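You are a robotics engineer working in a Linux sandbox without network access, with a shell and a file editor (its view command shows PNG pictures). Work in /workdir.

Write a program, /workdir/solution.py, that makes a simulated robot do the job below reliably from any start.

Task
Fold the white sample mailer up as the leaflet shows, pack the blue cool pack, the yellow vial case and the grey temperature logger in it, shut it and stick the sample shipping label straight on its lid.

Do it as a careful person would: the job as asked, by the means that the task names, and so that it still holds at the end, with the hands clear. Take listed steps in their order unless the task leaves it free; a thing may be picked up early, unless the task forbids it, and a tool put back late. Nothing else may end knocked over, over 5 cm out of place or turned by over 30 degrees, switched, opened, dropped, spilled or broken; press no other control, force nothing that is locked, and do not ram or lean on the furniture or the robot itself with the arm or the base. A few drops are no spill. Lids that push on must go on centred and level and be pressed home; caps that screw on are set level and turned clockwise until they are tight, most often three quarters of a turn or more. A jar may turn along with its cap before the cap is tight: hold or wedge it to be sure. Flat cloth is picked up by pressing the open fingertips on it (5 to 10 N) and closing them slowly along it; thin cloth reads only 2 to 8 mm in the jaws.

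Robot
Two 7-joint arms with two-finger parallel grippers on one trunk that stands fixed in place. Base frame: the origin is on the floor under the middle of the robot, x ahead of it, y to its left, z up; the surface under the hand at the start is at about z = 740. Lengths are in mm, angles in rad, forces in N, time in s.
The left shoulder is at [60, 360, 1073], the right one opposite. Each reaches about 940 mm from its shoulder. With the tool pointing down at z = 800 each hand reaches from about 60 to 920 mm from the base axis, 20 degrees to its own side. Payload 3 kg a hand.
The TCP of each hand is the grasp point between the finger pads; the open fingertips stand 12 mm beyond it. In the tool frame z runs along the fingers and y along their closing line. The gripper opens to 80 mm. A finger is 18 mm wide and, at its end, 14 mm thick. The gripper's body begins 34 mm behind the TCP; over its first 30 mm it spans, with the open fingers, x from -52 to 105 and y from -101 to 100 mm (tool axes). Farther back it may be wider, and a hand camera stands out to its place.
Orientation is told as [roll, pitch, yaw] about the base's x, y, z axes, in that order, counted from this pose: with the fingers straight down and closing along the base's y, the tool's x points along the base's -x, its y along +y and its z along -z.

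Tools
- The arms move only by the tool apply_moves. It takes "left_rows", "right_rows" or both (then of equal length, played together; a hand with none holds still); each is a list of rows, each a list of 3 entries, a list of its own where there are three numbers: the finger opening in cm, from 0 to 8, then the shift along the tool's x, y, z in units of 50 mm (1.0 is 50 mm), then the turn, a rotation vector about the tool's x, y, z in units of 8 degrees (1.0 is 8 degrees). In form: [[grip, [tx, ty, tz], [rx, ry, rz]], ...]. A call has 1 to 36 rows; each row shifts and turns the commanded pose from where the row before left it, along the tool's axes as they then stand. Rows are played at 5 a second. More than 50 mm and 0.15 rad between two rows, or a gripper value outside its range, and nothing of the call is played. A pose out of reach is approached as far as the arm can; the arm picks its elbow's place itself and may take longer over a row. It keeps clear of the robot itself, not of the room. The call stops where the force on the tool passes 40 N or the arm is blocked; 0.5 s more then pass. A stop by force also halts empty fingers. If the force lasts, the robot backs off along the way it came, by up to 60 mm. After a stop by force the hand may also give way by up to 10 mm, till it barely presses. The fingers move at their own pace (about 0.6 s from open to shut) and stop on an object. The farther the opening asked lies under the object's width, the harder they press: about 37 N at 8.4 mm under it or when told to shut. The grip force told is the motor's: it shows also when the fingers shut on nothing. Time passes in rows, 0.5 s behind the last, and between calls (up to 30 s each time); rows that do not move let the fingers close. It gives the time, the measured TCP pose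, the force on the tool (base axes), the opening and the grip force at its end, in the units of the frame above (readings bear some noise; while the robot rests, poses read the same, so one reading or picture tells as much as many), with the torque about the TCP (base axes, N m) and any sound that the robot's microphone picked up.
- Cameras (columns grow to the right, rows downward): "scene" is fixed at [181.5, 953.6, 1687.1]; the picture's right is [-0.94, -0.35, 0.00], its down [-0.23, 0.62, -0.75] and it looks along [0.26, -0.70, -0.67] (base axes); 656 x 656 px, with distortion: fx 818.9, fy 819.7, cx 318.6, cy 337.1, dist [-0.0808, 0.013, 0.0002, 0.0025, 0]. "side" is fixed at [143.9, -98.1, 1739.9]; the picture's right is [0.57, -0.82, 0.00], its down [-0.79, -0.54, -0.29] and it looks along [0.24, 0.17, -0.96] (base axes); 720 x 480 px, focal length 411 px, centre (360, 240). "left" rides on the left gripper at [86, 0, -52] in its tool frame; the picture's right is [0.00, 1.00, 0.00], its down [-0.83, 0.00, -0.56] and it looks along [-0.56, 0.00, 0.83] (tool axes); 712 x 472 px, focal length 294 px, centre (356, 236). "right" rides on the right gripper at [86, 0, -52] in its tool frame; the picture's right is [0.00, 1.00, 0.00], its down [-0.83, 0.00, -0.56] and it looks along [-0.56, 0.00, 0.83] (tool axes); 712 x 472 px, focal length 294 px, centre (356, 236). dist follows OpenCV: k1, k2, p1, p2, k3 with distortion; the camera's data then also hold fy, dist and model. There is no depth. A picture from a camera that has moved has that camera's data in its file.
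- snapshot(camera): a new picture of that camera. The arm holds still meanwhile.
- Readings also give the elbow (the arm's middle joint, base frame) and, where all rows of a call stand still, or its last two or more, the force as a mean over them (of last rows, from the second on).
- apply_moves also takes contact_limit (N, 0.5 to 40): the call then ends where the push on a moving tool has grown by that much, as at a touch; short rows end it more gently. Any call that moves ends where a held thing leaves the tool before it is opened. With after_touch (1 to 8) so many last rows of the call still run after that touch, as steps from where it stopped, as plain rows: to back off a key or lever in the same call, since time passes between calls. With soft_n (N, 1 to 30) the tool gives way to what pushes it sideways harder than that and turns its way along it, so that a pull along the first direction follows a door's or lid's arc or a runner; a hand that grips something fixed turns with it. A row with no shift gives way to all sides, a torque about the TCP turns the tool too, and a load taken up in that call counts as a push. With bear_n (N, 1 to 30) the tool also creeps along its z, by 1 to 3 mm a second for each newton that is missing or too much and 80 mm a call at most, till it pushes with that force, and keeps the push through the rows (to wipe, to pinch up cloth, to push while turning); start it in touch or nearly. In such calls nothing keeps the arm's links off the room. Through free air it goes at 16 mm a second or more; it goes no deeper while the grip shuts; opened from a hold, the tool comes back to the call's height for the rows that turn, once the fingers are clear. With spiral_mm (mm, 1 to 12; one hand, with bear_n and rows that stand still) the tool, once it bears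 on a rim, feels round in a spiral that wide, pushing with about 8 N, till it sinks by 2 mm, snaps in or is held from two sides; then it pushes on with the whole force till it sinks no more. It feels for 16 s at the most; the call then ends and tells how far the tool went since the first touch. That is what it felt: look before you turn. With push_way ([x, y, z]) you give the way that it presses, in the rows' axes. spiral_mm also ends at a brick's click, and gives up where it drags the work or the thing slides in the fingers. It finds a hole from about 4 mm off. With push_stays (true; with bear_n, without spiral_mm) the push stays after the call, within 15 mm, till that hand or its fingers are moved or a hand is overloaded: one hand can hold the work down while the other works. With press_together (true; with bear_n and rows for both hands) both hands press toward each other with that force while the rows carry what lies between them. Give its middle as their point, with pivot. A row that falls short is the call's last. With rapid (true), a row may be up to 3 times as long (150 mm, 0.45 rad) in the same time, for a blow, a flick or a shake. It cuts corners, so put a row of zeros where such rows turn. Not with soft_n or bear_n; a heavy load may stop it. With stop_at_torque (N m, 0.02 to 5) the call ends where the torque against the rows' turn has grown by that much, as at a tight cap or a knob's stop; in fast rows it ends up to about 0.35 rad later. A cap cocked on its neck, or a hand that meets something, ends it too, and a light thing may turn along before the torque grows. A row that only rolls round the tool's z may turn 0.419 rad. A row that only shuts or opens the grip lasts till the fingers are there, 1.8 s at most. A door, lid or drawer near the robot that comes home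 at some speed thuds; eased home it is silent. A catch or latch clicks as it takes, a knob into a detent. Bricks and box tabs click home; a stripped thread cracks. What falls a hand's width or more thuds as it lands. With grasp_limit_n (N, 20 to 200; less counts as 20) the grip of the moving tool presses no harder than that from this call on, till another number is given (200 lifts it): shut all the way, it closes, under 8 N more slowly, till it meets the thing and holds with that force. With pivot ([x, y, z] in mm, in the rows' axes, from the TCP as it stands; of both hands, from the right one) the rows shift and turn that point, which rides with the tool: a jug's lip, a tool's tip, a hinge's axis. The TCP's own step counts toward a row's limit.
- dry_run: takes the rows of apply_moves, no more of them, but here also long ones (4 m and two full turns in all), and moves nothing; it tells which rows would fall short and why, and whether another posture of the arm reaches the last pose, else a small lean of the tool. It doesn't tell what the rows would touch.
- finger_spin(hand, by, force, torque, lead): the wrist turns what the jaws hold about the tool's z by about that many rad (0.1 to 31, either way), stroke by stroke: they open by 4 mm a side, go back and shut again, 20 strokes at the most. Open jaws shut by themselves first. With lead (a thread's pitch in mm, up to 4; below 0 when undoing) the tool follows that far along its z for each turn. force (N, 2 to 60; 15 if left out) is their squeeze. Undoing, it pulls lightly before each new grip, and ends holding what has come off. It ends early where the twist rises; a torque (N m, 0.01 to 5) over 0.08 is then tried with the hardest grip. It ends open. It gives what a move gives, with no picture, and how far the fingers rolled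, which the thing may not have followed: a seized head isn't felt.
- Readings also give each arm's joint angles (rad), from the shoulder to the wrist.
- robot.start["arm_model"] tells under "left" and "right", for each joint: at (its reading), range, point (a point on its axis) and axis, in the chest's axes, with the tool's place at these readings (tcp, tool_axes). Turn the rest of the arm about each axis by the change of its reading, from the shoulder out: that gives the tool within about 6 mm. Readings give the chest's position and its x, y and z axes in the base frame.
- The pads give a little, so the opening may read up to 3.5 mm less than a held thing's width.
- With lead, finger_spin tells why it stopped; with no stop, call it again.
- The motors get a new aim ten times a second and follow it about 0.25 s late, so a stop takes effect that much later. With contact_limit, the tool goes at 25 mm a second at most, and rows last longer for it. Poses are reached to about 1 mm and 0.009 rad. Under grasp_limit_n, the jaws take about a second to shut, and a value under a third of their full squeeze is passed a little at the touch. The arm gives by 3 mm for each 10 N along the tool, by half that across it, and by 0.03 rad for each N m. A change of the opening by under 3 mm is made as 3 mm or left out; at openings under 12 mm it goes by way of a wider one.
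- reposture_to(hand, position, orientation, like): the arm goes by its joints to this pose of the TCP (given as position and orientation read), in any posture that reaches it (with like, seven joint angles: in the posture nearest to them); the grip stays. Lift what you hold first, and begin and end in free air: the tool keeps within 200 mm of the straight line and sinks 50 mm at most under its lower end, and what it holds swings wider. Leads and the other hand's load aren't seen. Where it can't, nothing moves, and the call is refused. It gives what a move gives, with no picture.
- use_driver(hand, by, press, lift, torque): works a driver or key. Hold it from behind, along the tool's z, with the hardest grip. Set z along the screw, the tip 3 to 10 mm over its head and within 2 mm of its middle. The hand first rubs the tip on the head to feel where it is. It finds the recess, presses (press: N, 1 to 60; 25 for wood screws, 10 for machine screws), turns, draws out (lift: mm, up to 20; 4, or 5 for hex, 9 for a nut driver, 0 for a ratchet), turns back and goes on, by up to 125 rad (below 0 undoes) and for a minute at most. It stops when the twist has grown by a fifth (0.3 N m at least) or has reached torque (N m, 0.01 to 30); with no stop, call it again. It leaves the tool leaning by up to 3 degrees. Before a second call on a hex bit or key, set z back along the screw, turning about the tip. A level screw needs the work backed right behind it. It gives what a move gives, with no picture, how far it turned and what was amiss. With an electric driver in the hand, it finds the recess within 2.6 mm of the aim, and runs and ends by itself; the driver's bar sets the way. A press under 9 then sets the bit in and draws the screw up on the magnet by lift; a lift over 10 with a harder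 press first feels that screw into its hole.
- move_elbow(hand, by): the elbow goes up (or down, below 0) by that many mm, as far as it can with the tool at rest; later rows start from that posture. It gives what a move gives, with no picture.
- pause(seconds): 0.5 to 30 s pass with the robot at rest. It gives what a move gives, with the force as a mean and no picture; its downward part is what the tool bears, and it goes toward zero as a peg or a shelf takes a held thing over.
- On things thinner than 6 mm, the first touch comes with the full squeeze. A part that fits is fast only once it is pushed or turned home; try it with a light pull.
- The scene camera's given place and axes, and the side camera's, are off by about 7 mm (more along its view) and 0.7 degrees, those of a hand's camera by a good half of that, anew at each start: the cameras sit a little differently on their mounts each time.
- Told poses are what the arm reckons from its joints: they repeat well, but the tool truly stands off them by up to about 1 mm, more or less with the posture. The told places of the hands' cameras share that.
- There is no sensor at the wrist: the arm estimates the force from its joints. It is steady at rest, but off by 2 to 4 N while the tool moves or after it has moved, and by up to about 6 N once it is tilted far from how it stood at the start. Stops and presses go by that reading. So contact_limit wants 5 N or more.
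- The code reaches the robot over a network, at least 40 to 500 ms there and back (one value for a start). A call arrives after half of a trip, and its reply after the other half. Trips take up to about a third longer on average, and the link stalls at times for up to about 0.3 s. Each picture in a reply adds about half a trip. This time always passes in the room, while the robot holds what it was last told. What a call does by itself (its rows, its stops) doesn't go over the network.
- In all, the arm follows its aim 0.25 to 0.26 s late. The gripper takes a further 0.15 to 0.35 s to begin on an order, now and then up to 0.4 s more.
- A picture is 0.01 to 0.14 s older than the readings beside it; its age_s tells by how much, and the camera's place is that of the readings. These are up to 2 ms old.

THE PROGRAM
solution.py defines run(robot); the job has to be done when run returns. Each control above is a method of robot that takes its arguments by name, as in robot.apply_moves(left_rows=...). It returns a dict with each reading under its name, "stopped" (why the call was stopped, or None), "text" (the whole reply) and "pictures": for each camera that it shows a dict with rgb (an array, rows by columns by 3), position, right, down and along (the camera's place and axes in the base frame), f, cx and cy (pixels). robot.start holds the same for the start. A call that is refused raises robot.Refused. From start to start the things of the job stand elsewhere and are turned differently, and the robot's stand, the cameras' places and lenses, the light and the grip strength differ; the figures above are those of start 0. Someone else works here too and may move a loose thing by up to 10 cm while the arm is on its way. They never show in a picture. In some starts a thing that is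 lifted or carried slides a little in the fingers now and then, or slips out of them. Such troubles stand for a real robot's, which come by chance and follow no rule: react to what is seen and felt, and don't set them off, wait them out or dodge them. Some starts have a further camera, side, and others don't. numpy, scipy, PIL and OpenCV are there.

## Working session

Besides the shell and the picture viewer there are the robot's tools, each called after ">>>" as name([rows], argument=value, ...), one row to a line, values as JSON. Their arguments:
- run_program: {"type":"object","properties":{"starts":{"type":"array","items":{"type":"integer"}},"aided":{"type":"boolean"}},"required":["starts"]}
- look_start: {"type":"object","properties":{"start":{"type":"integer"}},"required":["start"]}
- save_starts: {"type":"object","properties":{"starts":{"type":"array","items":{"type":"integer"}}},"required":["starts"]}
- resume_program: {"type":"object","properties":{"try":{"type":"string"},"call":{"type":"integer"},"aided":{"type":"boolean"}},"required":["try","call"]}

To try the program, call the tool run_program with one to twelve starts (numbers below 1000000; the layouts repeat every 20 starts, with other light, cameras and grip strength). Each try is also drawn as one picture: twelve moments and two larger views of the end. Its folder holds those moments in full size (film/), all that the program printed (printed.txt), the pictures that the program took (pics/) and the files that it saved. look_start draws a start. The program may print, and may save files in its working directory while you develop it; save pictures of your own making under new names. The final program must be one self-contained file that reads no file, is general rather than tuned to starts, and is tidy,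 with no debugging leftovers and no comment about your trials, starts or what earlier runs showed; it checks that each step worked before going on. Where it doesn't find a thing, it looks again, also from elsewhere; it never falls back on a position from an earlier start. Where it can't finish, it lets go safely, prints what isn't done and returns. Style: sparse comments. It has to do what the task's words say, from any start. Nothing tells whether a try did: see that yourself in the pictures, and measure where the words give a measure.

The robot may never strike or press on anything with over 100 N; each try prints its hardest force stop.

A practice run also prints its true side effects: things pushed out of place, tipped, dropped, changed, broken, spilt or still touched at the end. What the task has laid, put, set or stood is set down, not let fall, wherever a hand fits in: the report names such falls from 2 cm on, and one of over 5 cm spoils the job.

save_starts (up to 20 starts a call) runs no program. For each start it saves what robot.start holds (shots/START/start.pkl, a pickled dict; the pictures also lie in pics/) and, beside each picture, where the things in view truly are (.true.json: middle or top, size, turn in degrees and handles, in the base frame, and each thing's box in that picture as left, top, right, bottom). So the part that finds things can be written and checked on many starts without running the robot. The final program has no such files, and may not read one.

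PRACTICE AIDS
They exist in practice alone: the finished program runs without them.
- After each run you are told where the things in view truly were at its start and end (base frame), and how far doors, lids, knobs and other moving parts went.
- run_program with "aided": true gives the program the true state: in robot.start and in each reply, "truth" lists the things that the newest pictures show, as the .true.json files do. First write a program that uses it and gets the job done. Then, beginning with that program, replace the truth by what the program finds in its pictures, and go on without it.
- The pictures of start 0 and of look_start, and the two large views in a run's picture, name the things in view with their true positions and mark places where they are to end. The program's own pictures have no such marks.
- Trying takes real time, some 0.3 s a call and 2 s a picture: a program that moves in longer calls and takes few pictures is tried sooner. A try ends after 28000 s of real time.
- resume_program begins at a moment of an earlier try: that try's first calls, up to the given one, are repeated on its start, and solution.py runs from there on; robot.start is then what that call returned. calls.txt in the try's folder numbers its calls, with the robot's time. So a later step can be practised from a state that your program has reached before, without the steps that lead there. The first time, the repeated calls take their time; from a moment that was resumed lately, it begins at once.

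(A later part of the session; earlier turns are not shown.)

```bash
cd /workdir; cat src/core.py src/cell.py
```

```text
import re
from functools import partial
from itertools import count, islice
from typing import Callable, NamedTuple

import cv2
import numpy as np
from scipy.ndimage import maximum_filter
from scipy.spatial.transform import Rotation

HANDS = ('left', 'right')
X, Y, Z = np.eye(3)
DOWN = np.diag([-1.0, 1.0, -1.0])
TABLE = 740.0
TIP = 12.3
SIDE = {'right': 1, 'left': -1}
OTHER = {'right': 'left', 'left': 'right'}
HINGE_V, HINGE_U, EAR_U, CARD = 56.5, 93.3, 90.5, 1.5


class Trouble(Exception):
    """A step went wrong in a way that another try may mend."""


class GiveUp(Exception):
    """The job can't be finished."""


def vec(*a):
    return np.array(a, float)


def unit(v):
    return np.asarray(v, float) / np.linalg.norm(v)


def rot(axis, deg):
    return Rotation.from_rotvec(unit(axis) * np.radians(deg)).as_matrix()


def sin(deg):
    return np.sin(np.radians(deg))


def cos(deg):
    return np.cos(np.radians(deg))


def wrap(deg, period=360):
    return (deg + period / 2) % period - period / 2


def span(a, b, step):
    return np.linspace(a, b, int(np.ceil(abs(b - a) / step)) + 1)


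def tool(heading, lean=0, toward=0):
    """Fingers down, the camera toward `heading`, the wrist leaning by `lean` toward `toward`."""
    return rot([-sin(toward), cos(toward), 0], lean) @ rot(Z, heading - 180) @ DOWN


def sided(hand, heading, lean=0, toward=0):
    """A tool orientation told for the right hand, mirrored for the left."""
    return tool(heading, lean, toward) if hand == 'right' else tool(180 - heading, lean, 180 - toward)


def split(R, hand):
    """A tool orientation as lean vector and heading, the heading kept inside the wrist's range."""
    up = -R[:, 2]
    axis = np.cross(Z, up)
    lean = axis * np.arctan2(np.linalg.norm(axis), up[2]) / max(np.linalg.norm(axis), 1e-9)
    x = Rotation.from_rotvec(-lean).apply(R[:, 0])
    middle = 105 if hand == 'left' else 255
    return np.append(lean, middle + wrap(np.degrees(np.arctan2(x[1], x[0])) - middle))


def join(s):
    return Rotation.from_rotvec(s[:3]).as_matrix() @ tool(s[3])


def at(point, R, grip, x=0, y=0):
    """The pose that puts the spot (x, y) of the fingertips' end face on `point`."""
    return vec(*point) - R @ vec(x, y, TIP), R, grip


def foot(point, R, grip):
    """The pose with the fingertips' middle over `point` and their lowest corner at its height."""
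    drop = 9 * abs(R[2, 0]) + (grip / 2 + 14) * abs(R[2, 1])
    return at(vec(*point) + drop * Z, R, grip)


def against(point, normal, R, grip=0, finger=None, overlap=0):
    """The pose in which the fingertips, or the one farthest along `finger`, touch a panel's face at `point`."""
    n = R.T @ normal
    half, y = (grip / 2 + 14, 0) if finger is None else (7, np.sign(R[:, 1] @ finger) * (grip / 2 + 7))
    return at(point + normal * (CARD + 9 * abs(n[0]) + half * abs(n[1]) + overlap * max(0, n[2])), R, grip, y=y)


def turned(pose, pivot, axis, deg, shift=(0, 0, 0)):
    Q = rot(axis, deg)
    return pivot + Q @ (pose[0] - pivot) + shift, Q @ pose[1], pose[2]


def moved(pose, *by):
    return pose[0] + by, pose[1], pose[2]


def raised(pose, by):
    return moved(pose, 0, 0, by)


def gripping(pose, grip):
    return pose[0], pose[1], grip


def apart(a, b):
    return np.linalg.norm(a[0] - b[0]) + 70 * np.linalg.norm(a[1] - b[1])


class Arms:
    """Moves the hands through poses (position, orientation, opening) given in a work frame on the table."""

    def __init__(self, robot):
        self.robot, self.read = robot, robot.start
        self.clicks, self.pushes, self.trails = 0, {}, {h: [] for h in HANDS}
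        self.frame(0, 0, 0)
        self.aim = {h: self.measured(h) for h in HANDS}
        self.grip = {h: self.opening(h) for h in HANDS}

    def measured(self, hand):
        R = Rotation.from_euler('xyz', self.read[hand + '_orientation']).as_matrix() @ DOWN
        return vec(*self.read[hand + '_position']), R

    def opening(self, hand):
        return self.read[hand + '_opening']

    def sync(self, hand):
        self.aim[hand] = self.measured(hand)

    def miss(self, hand):
        return apart(self.aim[hand], self.measured(hand))

    def frame(self, x, y, yaw):
        self.origin, self.axes, self.yaw = vec(x, y, TABLE), rot(Z, yaw), yaw

    def local(self, p):
        return (np.asarray(p) - self.origin) @ self.axes

    def pose(self, hand):
        p, R = self.aim[hand]
        return self.local(p), self.axes.T @ R, self.grip[hand]

    def steps(self, paths, speed, turn):
        last = {h: self.aim[h] for h in paths}
        out = {h: [] for h in paths}
        for k in range(max(map(len, paths.values()))):
            legs, n = {}, 1
            for h, path in paths.items():
                p, R, grip = path[min(k, len(path) - 1)]
                p, R = self.origin + self.axes @ p, self.axes @ R
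                a, b = split(last[h][1], h), split(R, h)
                if abs(wrap(b[3] - a[3])) < 15:
                    b[3] = a[3] + wrap(b[3] - a[3])
                angle = np.degrees(np.linalg.norm(b[:3] - a[:3])) + abs(b[3] - a[3])
                n = max(n, int(np.ceil(5 * max(np.linalg.norm(p - last[h][0]) / speed, angle / turn) - 0.02)))
                legs[h] = last[h][0], p, a, b, grip
                last[h] = p, R
            for h, (p0, p, a, b, grip) in legs.items():
                out[h] += [(p0 + (p - p0) * t, join(a + (b - a) * t), grip) for t in np.arange(1, n + 1) / n]
        return out

    @staticmethod
    def rows(aim, steps):
        """The rows that lead from `aim` through the steps, and the aim that they leave."""
        (p, R), rows = aim, []
        for q, Q, grip in steps:
            shift, twist = R.T @ (q - p) / 50, Rotation.from_matrix(R.T @ Q).as_rotvec() / np.radians(8)
            shift, twist = shift / max(1, np.linalg.norm(shift) / 0.999), twist / max(1, np.linalg.norm(twist) / 1.07)
            rows.append([float(np.clip(grip / 10, 0, 8)), list(shift), list(twist)])
            p, R = p + R @ shift * 50, R @ Rotation.from_rotvec(twist * np.radians(8)).as_matrix()
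        return rows, (p, R)

    def reaches(self, hand, path):
        (p, R), rows = self.aim[hand], []
        for q, Q, _ in self.steps({hand: path}, 600, 100)[hand]:
            rows.append([8.0, list(R.T @ (q - p) / 50), list(Rotation.from_matrix(R.T @ Q).as_rotvec() / np.radians(8))])
            p, R = q, Q
        return 'short by' not in self.robot.dry_run(**{hand + '_rows': rows})['text']

    def go(self, *paths, **options):
        why = self.attempt(*paths, **options)
        if why:
            raise Trouble(why)

    def attempt(self, paths, speed=200, turn=40, wait=0, loaded=False, **options):
        """Plays each hand's poses in step and returns why that stopped early, if it did."""
        paths = {h: [p] if isinstance(p, tuple) else p for h, p in paths.items()}
        steps = {h: s + s[-1:] * wait for h, s in self.steps(paths, speed, turn).items()}
        self.pushes = {h: n for h, n in self.pushes.items() if h not in paths}
        while any(steps.values()):
            rows = {}
            for h in paths:
                rows[h + '_rows'], self.aim[h] = self.rows(self.aim[h], steps[h][:36])
                self.grip[h] = rows[h + '_rows'][-1][0] * 10
            self.read = self.robot.apply_moves(**rows, **options)
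            self.clicks += str(self.read.get('heard') or '').count('click')
            why, short = self.read['stopped'], 'out of reach' in self.read['text']
            row = re.search(r'row (\d+)', why or '')
            played = int(row[1]) if row else 36
            if short and not why and max(map(self.miss, paths)) > 12:
                why = 'out of reach'
            for h in paths:
                self.remember(h, steps[h][:played], speed >= 100)
                steps[h] = steps[h][played:]
                if why or short or 'bear_n' in options:
                    self.sync(h)
            for h in HANDS:
                if self.read['stopped'] and h not in paths:
                    self.restore(h, why)
            if why and (loaded or 'left the tool' not in why):
                return why

    def restore(self, hand, why):
        """A stop makes the idle hand slack too; it takes up its place or its push again."""
        pose = self.pose(hand)
        self.sync(hand)
        if hand in self.pushes:
            self.bear(hand, self.pushes[hand])
        elif f'{hand} hand' not in why and np.linalg.norm(pose[0] - self.pose(hand)[0]) > 2:
            self.attempt({hand: pose}, 15)

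    def remember(self, hand, steps, free):
        """Keeps the way by which a hand came down from free air, without its loops."""
        trail = self.trails[hand]
        for p, R, grip in steps:
            near = [k for k, (q, Q, _) in enumerate(trail) if apart((p, R), (q, Q)) < 8]
            if free and p[2] > TABLE + 135:
                trail[:] = [(p, R, grip)]
            elif near:
                q, Q, before = trail[near[0]]
                trail[near[0]:] = [(q, Q, max(grip, before))]
            else:
                trail.append((p, R, grip))

    def back_out(self, hand):
        for p, R, grip in self.trails[hand][::-1]:
            pose = self.local(p), self.axes.T @ R, max(grip, self.grip[hand])
            if self.attempt({hand: pose}, 60, wait=3 * (grip > self.grip[hand] + 8)):
                return False
        return True

    def untwist(self, hand, pose):
        """Takes the arm to a pose in free air by its joints, in a posture like the one it began with."""
        angles = Rotation.from_matrix(self.axes @ pose[1] @ DOWN).as_euler('xyz')
        try:
            self.read = self.robot.reposture_to(hand=hand, position=list(self.origin + self.axes @ pose[0]), orientation=list(angles),
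                                                like=list(self.robot.start[hand + '_joint angles']))
        except self.robot.Refused as why:
            raise Trouble(str(why))
        self.sync(hand)

    def bear(self, hand, newtons):
        """Pushes down where the hand stands, and goes on pushing till it is moved."""
        pose = self.pose(hand)
        self.go({hand: pose}, wait=8, bear_n=newtons, push_way=list(-pose[1][2]), push_stays=True)
        self.pushes[hand] = newtons

    def ease(self, hand, rise=24):
        self.go({hand: raised(self.pose(hand), rise)}, 25)
        self.sync(hand)


MAILER = Mailer()
VANTAGES = [(x, y, heading) for heading in (0, -70) for x, y in ((600, 270), (460, 420), (440, 150), (640, 120))]


class Cell(Arms):
    """The arms, and what their cameras have shown of the bench."""

    def __init__(self, robot):
        super().__init__(robot)
        self.mount = {h: np.zeros(6) for h in HANDS}
        self.box = {'x': 520, 'y': 0, 'yaw': -90, **dict.fromkeys(MAILER.crease, 0)}
        self.places, self.locked, self.packed = {}, set(), set()
        self.edge = self.leaflet = self.feeder = self.start = self.home = self.holder = None
        self.labelled, self.seen = False, None

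    def snap(self, hand):
        return View(self.robot.snapshot(camera=hand)['pictures'][hand], hand, self.opening(hand), self.mount)

    def travel(self, poses, height):
        """Up to a height, and on from there to each hand's pose."""
        up = {h: raised(self.pose(h), max(0, height - self.pose(h)[0][2])) for h in poses}
        if self.attempt({h: [up[h], poses[h]] for h in poses}):
            for h in poses:
                self.attempt({h: raised(self.pose(h), max(0, 320 - self.pose(h)[0][2]))})
                self.untwist(h, raised(poses[h], max(0, 320 - poses[h][0][2])))
            self.go(poses)

    def overview(self, x=520, y=390, heading=0):
        self.frame(x, 0, -90)
        self.travel({h: at((SIDE[h] * y, 0, 300), sided(h, heading, 8, 180), 80) for h in HANDS}, 300)
        return [self.snap(h) for h in HANDS]

    def seek(self, what, finder, views, enough):
        """Runs a finder on the pictures, and on new ones from other vantages till it is sure enough."""
        for vantage in [None] + VANTAGES:
            worth, state = finder(self.overview(*vantage) if vantage else views)
            if worth > enough:
                return state
        raise GiveUp(f'the {what} is nowhere to be seen')

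    def survey(self):
        """Finds the blank, calibrates the hand cameras on it, and finds all else."""
        views = self.overview()
        self.box = self.seek('mailer', lambda views: locate(MAILER, self.box, views, (230, 260), np.arange(0, 360, 6), 14), views, 0.4)
        middle = placed(70 * Y, spot(self.box))
        for hand in HANDS:
            self.frame(*middle[:2], -90)
            for a in (45, -45, -135):
                self.go({hand: at((SIDE[hand] * 70 * cos(a), 70 * sin(a), 220), sided(hand, a), 80)})
                views.append(self.snap(hand))
            self.go({hand: at((SIDE[hand] * 330, -60, 300), sided(hand, 0), 80)})
        self.box = refine(MAILER, self.box, views, PLACE, (12, 9, 5, 3, 2, 2), self.mount)
        if min(merit(MAILER, self.box, [view]) for view in views[2:]) < 0.55:
            self.mount = {h: np.zeros(6) for h in HANDS}
            raise Trouble('the pictures of the blank disagree')
        self.edge = self.seek('bench edge', lambda views: locate(BENCH, dict(x=380, y=0, yaw=-90), views, (190, 0), (-3, 0, 3), 4), views[:2], 0.4)['x']
        behind = dict(x=self.edge + 450, y=0, yaw=-90)
        self.leaflet = self.seek('leaflet', lambda views: locate(LEAFLET, behind, views, (120, 300), range(-8, 9, 4), 10), views, 0.33)
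        self.feeder = self.seek('label', lambda views: discover(FEEDER, views, self.edge), views, 0.55)
        self.find_items(views)

    def find_items(self, views=None):
        views = views or self.overview()
        for name in ITEMS:
            if name not in {*self.places, *self.packed}:
                self.places[name] = self.seek(name, lambda views: discover(ITEMS[name], views, self.edge), views, 0.72)

    def look(self, *creases):
        """Looks at the mailer from both sides, measures its place and these creases, and works in its frame."""
        x, y, yaw = spot(self.box)
        self.frame(max(x, 425), y, yaw if abs(wrap(yaw + 90)) < 12 else -90)
        self.travel({h: at((SIDE[h] * 135, -20, 200), sided(h, -20, 20, -20), 80) for h in HANDS}, 200)
        self.box = self.measure([self.snap(h) for h in HANDS], creases)
        self.frame(*spot(self.box))
        self.seen = self.read

    @property
    def looking(self):
        return self.seen is self.read

    def glance(self, hand):
        """Makes sure on the way down that the mailer still lies where it did."""
        self.sync(hand)
        self.snap(hand)

    def retreat(self):
        """Draws both hands back by the way they came, the one that holds the card last, or else straight up."""
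        for hand in sorted(HANDS, key=lambda h: h in self.pushes or h == self.holder):
            if not self.back_out(hand):
                p, R, _ = self.pose(hand)
                grip = min(self.opening(hand) + 16, 80)
                self.attempt({hand: (p, R, grip)}, wait=3)
                self.attempt({hand: (p - 60 * R[:, 2], R, grip)}, 40)
            self.attempt({hand: raised(self.pose(hand), max(0, 200 - self.pose(hand)[0][2]))}, 100)
        self.holder = None
```

```bash
cd /workdir; cat src/sight.py src/plan.py
```

```text
BRIGHT, WARM = vec(1, 1, 1) / 3, vec(1, -0.7, -0.3)
BLUE, YELLOW, GREEN = vec(-1, 0, 1), vec(0.5, 0.5, -1), vec(-1.2, 2, -0.8)


def placed(points, pose):
    return np.asarray(points) @ rot(Z, pose[2]).T + vec(pose[0], pose[1], TABLE)


def spot(state):
    return state['x'], state['y'], state['yaw']


def outline(u, v, z):
    return vec(*[(u[i], v[j], z) for i, j in ((0, 0), (1, 0), (1, 1), (0, 1), (0, 0))])


def along(line, step):
    """Evenly spread spots on a polyline, each with the line's direction there."""
    spots, ways = [], []
    for a, b in zip(line, line[1:]):
        n = max(1, int(np.linalg.norm(b - a) / step))
        spots += [a + (b - a) * (k + 0.5) / n for k in range(n)]
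        ways += [unit(b - a)] * n
    return vec(*spots), vec(*ways)


class View:
    """A hand camera's picture, as the logarithm of its colours, with the fingers masked."""

    def __init__(self, picture, hand, opening, mount):
        self.hand, self.picture, self.mount = hand, picture, mount
        self.log = np.log(cv2.GaussianBlur(picture['rgb'].astype('f4'), (0, 0), 0.8) + 6)
        self.f, self.middle = picture['f'], vec(picture['cx'], picture['cy']) - 0.5
        self.clear = np.zeros(self.log.shape[:2], 'u1')
        self.clear[3:-3, 3:-3] = 1
        to_camera = vec((0, 1, 0), (-0.83, 0, -0.56), (-0.56, 0, 0.83))
        for s in (-1, 1):
            finger = vec(*[(x, s * (opening / 2 + y), z) for x in (-16, 16) for y, z in ((-7, 19), (20, 19), (-7, -45), (38, -45), (34, -20))])
            p = (finger - vec(86, 0, -52)) @ to_camera.T
            cv2.fillConvexPoly(self.clear, cv2.convexHull((self.middle + self.f * p[:, :2] / p[:, 2:]).astype('i4')), 0)

    def camera(self):
        axes, mount = vec(*[self.picture[k] for k in ('right', 'down', 'along')]), self.mount[self.hand]
        return self.picture['position'] + mount[:3] @ axes, Rotation.from_rotvec(np.radians(mount[3:])).as_matrix() @ axes

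    def project(self, points):
        eye, axes = self.camera()
        p = (points - eye) @ axes.T
        return self.middle + self.f * p[..., :2] / np.maximum(p[..., 2:], 1)

    def trace(self, points, ways):
        """Where edge spots fall in the picture, and the unit normals there that point off their face."""
        p = self.project(points)
        t = self.project(points + ways) - p
        return p, t[..., ::-1] * (-1, 1) / (np.linalg.norm(t, axis=-1, keepdims=True) + 1e-9)

    def sample(self, image, p):
        flat = np.clip(p, -9, 9999).astype('f4').reshape(-1, p.shape[-2], 2)
        return cv2.remap(image, flat, None, cv2.INTER_LINEAR).reshape(p.shape[:-1] + image.shape[2:])

    def step(self, p, normal, reach):
        """The colour inside less the colour outside, or zero where the picture doesn't show both."""
        inside, outside = p - reach * normal, p + reach * normal
        seen = self.sample(self.clear, inside) * self.sample(self.clear, outside)
        return (self.sample(self.log, inside) - self.sample(self.log, outside)) * seen[..., None], seen


class Edges(NamedTuple):
    """Spots on edges that run anticlockwise round their face, as the camera sees it."""
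    part: np.ndarray
    spots: np.ndarray
    ways: np.ndarray
    signed: np.ndarray
    unsigned: np.ndarray

    def only(self, keep):
        return Edges(*(field[keep] for field in self))

    def response(self, step):
        return (step * self.signed).sum(-1) + self.unsigned * np.abs(step @ BRIGHT)


class Solid:
    """A rigid thing: a coloured box by its three ranges, outlines on it, and the size and colour of a patch on its top."""

    def __init__(self, ranges=None, colour=None, marks=(), patch=None):
        self.ranges, self.colour, self.marks, self.patch = ranges, colour, marks, patch

    def edges(self, state, view):
        lines = list(self.marks)
        if self.colour is not None:
            eye = (view.camera()[0] - placed(0 * Z, spot(state))) @ rot(Z, state['yaw'])
            rim = outline(*self.ranges[:2], 0)
            for a, b in zip(rim, rim[1:]):
                z = 1 if np.cross(b - a, eye - a)[2] < -0.12 * eye[2] * np.linalg.norm(b - a) else self.ranges[2][1] - 1
                lines.append((vec(0.94 * a + 0.06 * b, 0.06 * a + 0.94 * b) + z * Z, self.colour))
        fields = []
        for line, colour in lines:
            spots, ways = along(line, max(np.ptp(line, axis=0).max() / 25, 5))
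            fields.append((np.zeros(len(spots), int), spots, ways, np.tile(colour, (len(spots), 1)), np.zeros(len(spots))))
        return Edges(*map(np.concatenate, zip(*fields)))

    def world(self, state, edges):
        return placed(edges.spots, spot(state)), edges.ways @ rot(Z, state['yaw']).T


ITEMS = {'cool pack': Solid(((-40.5, 40.5), (-24, 24), (0, 17)), 2 * BLUE, patch=(45, BLUE)),
         'vial case': Solid(((-35.5, 35.5), (-22.5, 22.5), (0, 18)), 2 * YELLOW, patch=(45, YELLOW)),
         'logger': Solid(((-32.5, 32.5), (-17.5, 17.5), (0, 16)), -3 * BRIGHT, [(outline((-26, 7), (-3, 11.5), 16), 2 * BRIGHT)], (12, GREEN))}
FEEDER = Solid(((-58, 58), (-12, 99), (0, 75)), -2 * BRIGHT, [(outline((-35, 35), (-40, 40), 75), 3 * BRIGHT)], (55, BRIGHT))
LEAFLET = Solid(marks=[(vec((-210, 75, 150), (-210, 0, 2), (210, 0, 2), (210, 75, 150)), 9 * WARM + BRIGHT)])
BENCH = Solid(marks=[(vec((-480, 0, 0), (480, 0, 0)), vec(-1, 0, 3))])


def mailer_panels():
    """Each panel's parent, the two ends of its crease and its cut edges, on the flat blank."""
    panels = {'base': (None, None, []),
              'front': ('base', [(EAR_U, -HINGE_V), (-EAR_U, -HINGE_V)], [[(s * 11, -113.5), (s * EAR_U, -113.5)] for s in (-1, 1)]),
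              'back': ('base', [(-EAR_U, HINGE_V), (EAR_U, HINGE_V)], []),
              'lid': ('back', [(-82, 114.4), (82, 114.4)], []),
              'tuck': ('lid', [(-77, 224.1), (77, 224.1)], [[(s * u, v) for u, v in TUCK] for s in (-1, 1)])}
    for h, s in SIDE.items():
        def panel(parent, u, v0, v1, *cuts):
            return parent, [(s * u, v) for v in sorted((v0, v1))[::-s]], [[(s * a, b) for a, b in cut] for cut in cuts]
        for wall, t in (('front', -1), ('back', 1)):
            panels[f'{h} {wall} ear'] = panel(wall, EAR_U, t * 59.5, t * 112, [(u, t * v) for u, v in EAR])
        panels[h + ' wall'] = panel('base', HINGE_U, -HINGE_V, HINGE_V, *[[(HINGE_U, t * 57.5), (151.3, t * 57.5)] for t in (-1, 1)])
        panels[h + ' top'] = panel(h + ' wall', 151.3, -54, 54)
        panels[h + ' inner'] = panel(h + ' top', 158.2, -53.5, 53.5, [(158.2, -53.5), (213.3, -50.5), (213.3, 50.5), (158.2, 53.5)])
        panels[h + ' wing'] = panel('lid', 82, 116, 217, WING)
    return panels


EAR = [(EAR_U, 59.5), (142, 59.5), (142, 96), (117, 112), (EAR_U, 112)]
WING = [(82, 116), (100, 124), (115, 140), (131, 165), (131, 200), (82, 217)]
TUCK = [(77, 224.1), (77, 255), (71, 269.5), (57, 275.5), (0, 275.5)]


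class Mailer:
    """The mailer as panels on creases; a state gives its place and each crease's angle."""

    def __init__(self):
        self.panels = mailer_panels()
        self.names = list(self.panels)
        lift = lambda line: np.column_stack([line, np.full(len(line), CARD)])
        self.crease = {n: lift(crease) for n, (parent, crease, _) in self.panels.items() if parent}
        self.hull, rows = {}, []
        for k, (name, (parent, _, cuts)) in enumerate(self.panels.items()):
            lines = [(lift(cut), -1) for cut in cuts]
            lines += [(line, self.names.index(n)) for n, line in self.crease.items() if name in (n, self.panels[n][0])]
            outline = np.vstack([line for line, _ in lines])
            self.hull[name] = lift(cv2.convexHull(outline[:, :2].astype('f4'))[:, 0])
            for line, joint in lines:
                spots, ways = along(line, 7)
                ways *= np.sign(np.cross(spots - outline.mean(0), ways)[:, 2:])
                rows.append((np.full(len(spots), k), np.full(len(spots), joint), spots, ways))
        self.part, self.joint, self.spots, self.ways = map(np.concatenate, zip(*rows))

    def frames(self, state):
        turn, shift = [rot(Z, state['yaw'])], [vec(state['x'], state['y'], TABLE)]
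        for name, (a, b) in self.crease.items():
            parent, fold = self.names.index(self.panels[name][0]), rot(b - a, state[name])
            shift.append(shift[parent] + turn[parent] @ (a - fold @ a))
            turn.append(turn[parent] @ fold)
        return vec(*turn), vec(*shift)

    def world(self, state, edges):
        turn, shift = self.frames(state)
        return np.einsum('nij,nj->ni', turn[edges.part], edges.spots) + shift[edges.part], np.einsum('nij,nj->ni', turn[edges.part], edges.ways)

    def depth(self, state, eye, points):
        """For each point and panel, how far behind the point the sight line meets the panel."""
        behind = []
        for hull, turn, shift in zip(self.hull.values(), *self.frames(state)):
            start, ray = (eye - shift) @ turn, (points - eye) @ turn
            t = (CARD - start[2]) / (ray[:, 2] + 1e-9)
            hit = (start + t[:, None] * ray)[:, None] - hull
            inside = (np.cross(np.roll(hull, -1, 0) - hull, hit)[..., 2] > 0).all(1) & (t > 0)
            behind.append(np.where(inside, (t - 1) * np.linalg.norm(ray, axis=1), np.inf))
        return vec(*behind).T

    def edges(self, state, view):
        eye = view.camera()[0]
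        turn, shift = self.frames(state)
        ray = np.einsum('kj,kji->ki', eye - shift, turn)[self.part] - self.spots
        ray /= np.linalg.norm(ray, axis=1, keepdims=True)
        face, out, cut = np.sign(ray[:, 2:]), np.cross(self.ways, Z), self.joint < 0
        fold = np.where(cut, 0, vec(0, *[state[n] for n in self.crease])[self.joint])
        mitre = CARD * np.tan(np.radians(np.clip(fold, -90, 90) / 2))[:, None] * out
        core = cut & ((ray * out).sum(1) > 0.35)
        near = Edges(self.part, self.spots + face * (CARD * Z - mitre), face * self.ways, core[:, None] * BRIGHT * 3, ~core * 4.0)
        far = Edges(self.part, self.spots - face * CARD * Z, -face * self.ways, core[:, None] * BRIGHT * 3, 0.0 * core)
        edges = Edges(*map(np.concatenate, zip(near.only(cut | (np.abs(fold) > 25)), far.only(core))))
        points, ways = self.world(state, edges)
        side = np.cross(ways, eye - points)
        side /= np.linalg.norm(side, axis=1, keepdims=True)
        own = np.arange(len(self.names)) == edges.part[:, None]
        inner, outer = self.depth(state, eye, points - 2 * side), self.depth(state, eye, points + 4 * side)
        hidden = ((np.minimum(inner, outer) < -4) & ~own).any(1)
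        rim = np.isinf(outer).all(1) & np.isfinite(inner).any(1)
        return edges._replace(signed=edges.signed + rim[:, None] * WARM * 9).only(~hidden)


def agreement(shape, state, view, edges):
    """How well each edge spot is borne out by the picture, from 0 to 1, and whether it is in sight."""
    p, normal = view.trace(*shape.world(state, edges))
    step, seen = view.step(p + vec(-1, 0, 1)[:, None, None] * normal, normal, 1.5)
    return np.tanh(np.clip(edges.response(step).max(0) * 1.6, 0, None)), seen.min(0) > 0


def merit(shape, state, views):
    """The share of the edges that the pictures bear out; those out of sight count for little."""
    good, seen = map(np.concatenate, zip(*(agreement(shape, state, v, shape.edges(state, v)) for v in views)))
    return (good * seen).sum() / (seen.sum() + 0.25 * (~seen).sum() + 1e-9)


def search(shape, state, views, reach, yaws, pitch, best):
    """The likeliest places of a shape within `reach` of the state's, for some changes of its turn."""
    xs, ys = (np.arange(-(r // pitch), r // pitch + 1) * pitch for r in reach)
    shifts = np.stack(np.meshgrid(xs, ys, [0], indexing='ij'), -1).reshape(-1, 1, 3)
    score, centre = np.zeros((len(yaws), len(shifts))), vec(state['x'], state['y'], 0)
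    for view in views:
        edges = shape.edges(state, view)
        edges = edges.only(slice(None, None, len(edges.part) // 130 + 1))
        points, ways = shape.world(state, edges)
        wide = np.clip(0.8 * pitch * view.f / np.linalg.norm(points.mean(0) - view.camera()[0]), 2.5, 9)
        for k, yaw in enumerate(yaws):
            R = rot(Z, yaw)
            step, seen = view.step(*view.trace((points - centre) @ R.T + centre + shifts, ways @ R.T), wide)
            score[k] += (np.tanh(edges.response(step)) - 0.25 * seen).mean(1)
    score = score.reshape(len(yaws), len(xs), len(ys))
    peaks = np.argwhere(score == maximum_filter(score, 5))
    peaks = peaks[np.argsort(-score[tuple(peaks.T)])[:best]]
    return [{**state, 'x': state['x'] + xs[i], 'y': state['y'] + ys[j], 'yaw': state['yaw'] + yaws[k]} for k, i, j in peaks]


def refine(shape, state, views, free, reaches=(9, 5, 3, 2), mount=None):
    """Pulls the shape's edges onto the pictures'. `free` gives the leeway of what may change; a mount is fitted too."""
    hands = HANDS if mount else ()
    leeway = vec(*free.values(), *[4, 4, 7, 0.5, 0.5, 0.5] * len(hands))
    x = vec(*[state[k] for k in free], *[m for h in hands for m in mount[h]])
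    prior = np.where(np.arange(len(x)) < len(free), x, 0)

    def take(x):
        for k, h in enumerate(hands):
            mount[h] = x[len(free):].reshape(-1, 6)[k]
        return {**state, **dict(zip(free, x))}

    for reach in reaches:
        now, matches = take(x), []
        for view in views:
            edges = shape.edges(now, view)
            p, normal = view.trace(*shape.world(now, edges))
            offsets = np.arange(-reach - 0.5, reach + 1, 0.5)
            step, seen = view.step(p + offsets[:, None, None] * normal, normal, 1.2)
            response = edges.response(step)
            peak = np.pad((response[1:-1] >= response[2:]) & (response[1:-1] > response[:-2]), ((1, 1), (0, 0)))
            worth = peak * np.tanh(2 * response) * np.exp(-0.7 * (offsets[:, None] / reach) ** 2)
            weight = worth.max(0) * seen.min(0)
            matches.append((view, edges, p + offsets[worth.argmax(0), None] * normal, normal, weight * (weight > 0.15)))

        def misses(x):
            now = take(x)
            return np.concatenate([((v.project(shape.world(now, e)[0]) - goal) * n).sum(1) for v, e, goal, n, _ in matches])

        base, miss = np.concatenate([m[-1] for m in matches]), misses(x)
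        J = vec(*[(misses(x + 0.05 * e) - miss) / 0.05 for e in np.eye(len(x))]).T
        change = 0 * x
        for scale in reach * vec(1, 0.6, 0.4, 0.3, 0.3):
            w = 0.1 * base / (1 + ((miss + J @ change) / scale) ** 2) ** 2
            change = np.linalg.solve(J.T @ (w[:, None] * J) + np.diag(leeway ** -2), (prior - x) / leeway ** 2 - J.T @ (w * miss))
        x = x + change
    return take(x)


PLACE = {'x': 100, 'y': 100, 'yaw': 50}


def locate(shape, state, views, reach, yaws, pitch=7, best=6):
    found = [refine(shape, s, views, PLACE) for s in search(shape, state, views, reach, yaws, pitch, best)]
    return max(((merit(shape, s, views), s) for s in found), key=lambda pair: pair[0])


def patches(shape, view, edge):
    """The places on the bench where a solid's patch of colour stands out most."""
    (size, colour), pitch = shape.patch, 4
    spots = np.stack(np.meshgrid(np.arange(edge, edge + 500, pitch), np.arange(-650, 650, pitch), [TABLE + shape.ranges[2][1]]), -1)[:, :, 0]
    p, n = view.project(spots), size // pitch | 1
    tint, seen = view.sample(view.log, p) @ colour, view.sample(view.clear, p).astype(float)
    mean = lambda n: cv2.blur(tint * seen, (n, n)) / (cv2.blur(seen, (n, n)) + 0.05)
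    score = seen * (mean(n) - mean(3 * n))
    peaks = (score == maximum_filter(score, 15)) & (score > 0.15)
    return spots[peaks][np.argsort(-score[peaks])[:3], :2]


def discover(shape, views, edge):
    """A solid's likeliest place in any one of the pictures, with its merit."""
    found = [locate(shape, dict(x=x, y=y, yaw=0), [view], (24, 24), np.arange(0, 360, 12), 6, 2) for view in views for x, y in patches(shape, view, edge)]
    return max(found, key=lambda pair: pair[0], default=(0, None))


class Block(NamedTuple):
    middle: np.ndarray
    axes: np.ndarray
    half: np.ndarray


def block(place, *ranges, lean=0):
    low, high = vec(*ranges).T
    return Block(placed(rot(X, lean) @ (low + high) / 2, place), rot(Z, place[2]) @ rot(X, lean), (high - low) / 2)


def cloud(*boxes):
    return np.vstack([np.stack(np.meshgrid(*[span(a, b, 13) for a, b in ranges]), -1).reshape(-1, 3) for ranges in boxes])


def room(points, blocks):
    """The least distance from the points to the blocks, below zero if they overlap."""
    gaps = [np.abs((points - b.middle) @ b.axes) - b.half for b in blocks]
    return min((np.linalg.norm(np.maximum(d, 0), axis=1) + np.minimum(d.max(1), 0)).min() for d in gaps)


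PALM = cloud(((-30, 30), (-101, 101), (-112, -34)), ((-52, -30), (-16, 16), (-79, -45)),
             ((30, 106), (-12, 12), (-80, -50)), ((-60, 60), (-60, 60), (-250, -112)))
BLANK = [((-217, 217), (-58, 58), (0, 3)), ((-143, 143), (-114, 217), (0, 3)), ((-78, 78), (217, 276), (0, 3))]
STANDING = ((-135, 135), (-60, 100), (0, 225))


def hand_room(pose, place, blocks):
    p, R, grip = pose
    fingers = cloud(*[((-9, 9), (s * grip / 2, s * (grip / 2 + 15)), (-34, TIP)) for s in (-1, 1)])
    return room(placed(p + np.vstack([PALM, fingers]) @ R.T, place), blocks)


def fixtures(cell):
    feeder = spot(cell.feeder)
    return [block(feeder, (-60, 60), (-17, 102), (0, 76)), block(feeder, (-36, 36), (-41, 0), (70, 80)),
            block(spot(cell.leaflet), (-215, 215), (-3, 40), (0, 300), lean=-26.6)]


def loose(cell, but=None):
    return [block(spot(place), *ITEMS[name].ranges) for name, place in cell.places.items() if name != but]


def choose_places(cell):
    """Where the blank is to hang over the edge and where the box is to stand, with room for the hands beside the feeder."""
    feeder = placed(cloud(FEEDER.ranges, ((-35, 35), (-40, 0), (75, 75))), spot(cell.feeder))

    def beside(x, y, *sweeps):
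        return next(p for p in ((x, b, -90) for b in count(y, 5)) if room(feeder, [block(p, *s, (0, 90)) for s in sweeps]) > 12)

    def unease(place):
        x, y, _ = place
        return max(0, 560 - np.hypot(x - 60, y - 360)) + max(0, np.hypot(x - 60, y + 360) - 660) + 0.1 * abs(x - near)

    near = cell.edge + 93
    cell.start = beside(near, 40 if near < 370 else 0, ((0, 303), (-60, 45)), ((0, 235), (-120, 280)))
    depths = np.arange(near, max(near, min(cell.leaflet['x'] - 230, 560)) + 1, 10)
    cell.home = min((beside(x, -20, ((0, 372), (-42, 26)), ((0, 302), (-120, 230))) for x in depths), key=unease)


def route(cell):
    """The stages that slide the blank to its start: the notch that the right hand takes, and the places passed."""
    (x, y, yaw), stages, blocks = spot(cell.box), [], fixtures(cell)
    while True:
        turn, options = wrap(cell.start[2] - yaw), []
        for su, sv in ((1, 1), (1, -1), (-1, 1), (-1, -1)):
            skew = wrap(yaw + np.degrees(np.arctan2(-58.5 * sv, -143 * su)) - 90)
            part = np.clip(skew + turn, -70, 70) - skew
            if abs(skew) > 74:
                continue
            a, b = (max(cell.start[0], cell.edge + 22 + 154 * abs(sin(s))) for s in (skew, skew + part))
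            places = [(x + (a - x) * t, y + (cell.start[1] - y) * t, yaw) for t in (0, 0.5)]
            places += [(a + (b - a) * t, cell.start[1], yaw + part * t) for t in span(0, 1, 8 / max(abs(part), 8))]
            cost, headings = 5 * abs(turn - part) + 0.2 * abs(skew), {}
            for hand, s in SIDE.items():
                def trouble(heading):
                    gap = min(hand_room(notch((s * su, s * sv), heading, 6, 0), place, blocks) for place in places[::2])
                    return 10 * max(0, 20 - gap) + max(30, abs(wrap(yaw + part / 2 + heading - 180 - 30 * s)))
                headings[hand] = min((0, 90, 180, 270), key=trouble)
                cost += trouble(headings[hand])
            options.append((cost, (su, sv), headings, places))
        stages.append(min(options, key=lambda option: option[0])[1:])
        x, y, yaw = stages[-1][-1][-1]
        if abs(wrap(cell.start[2] - yaw)) < 1 or len(stages) > 3:
            return stages


def notch(corner, heading, out, z):
    """Shut fingers in the notch between an ear and a side wall, their lowest corner against the card."""
    su, sv = corner
    R = tool(heading, 12, np.degrees(np.arctan2(-sv, -su)))
    x, y, _ = np.sign(R.T @ vec(-su, -sv, 0))
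    return at((su * (143 + out), sv * (58.5 + out), z), R, 0, 9 * x, 14 * y)


def slide_blank(cell):
    """Cages the flat blank between two opposite notches and slides it through one stage."""
    corner, headings, places = route(cell)[0]

    def cage(out, z):
        return {h: notch(s * vec(*corner), headings[h], out, z) for h, s in SIDE.items()}

    def shifted(pose, x, y, yaw):
        return turned(pose, 0 * Z, Z, yaw - cell.yaw, cell.local((x, y, TABLE)))

    cell.go({h: [cage(25, 200)[h], cage(6, 110)[h]] for h in HANDS})
    for hand in HANDS:
        cell.glance(hand)
    cell.go(cage(6, 6), 120)
    cell.go(cage(6, -2.5), 6)
    cell.go(cage(0, -1.5), 10)
    cell.box.update(zip(('x', 'y', 'yaw'), places[-1]))
    cell.go({h: [shifted(pose, *place) for place in places[1:]] for h, pose in cage(0, -1.5).items()}, 40, 12)
    cell.frame(*places[-1])
    cell.go(cage(5, 0), 20)
    cell.go(cage(5, 150))


def work_area(cell):
    """What the blank and the fingers will sweep at the height of the items."""
    passed = [place for *_, places in route(cell) for place in places]
    return [block(cell.start, (-232, 232), (-120, 300), (0, 25)), block(cell.start, (0, 295), (-20, 20), (0, 25)),
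            block(cell.home, (-240, 240), (-90, 120), (0, 25)),
            *[block(place, *ranges) for place in passed for ranges in BLANK + [((-185, 185), (-100, 100), (0, 25))]]]
```

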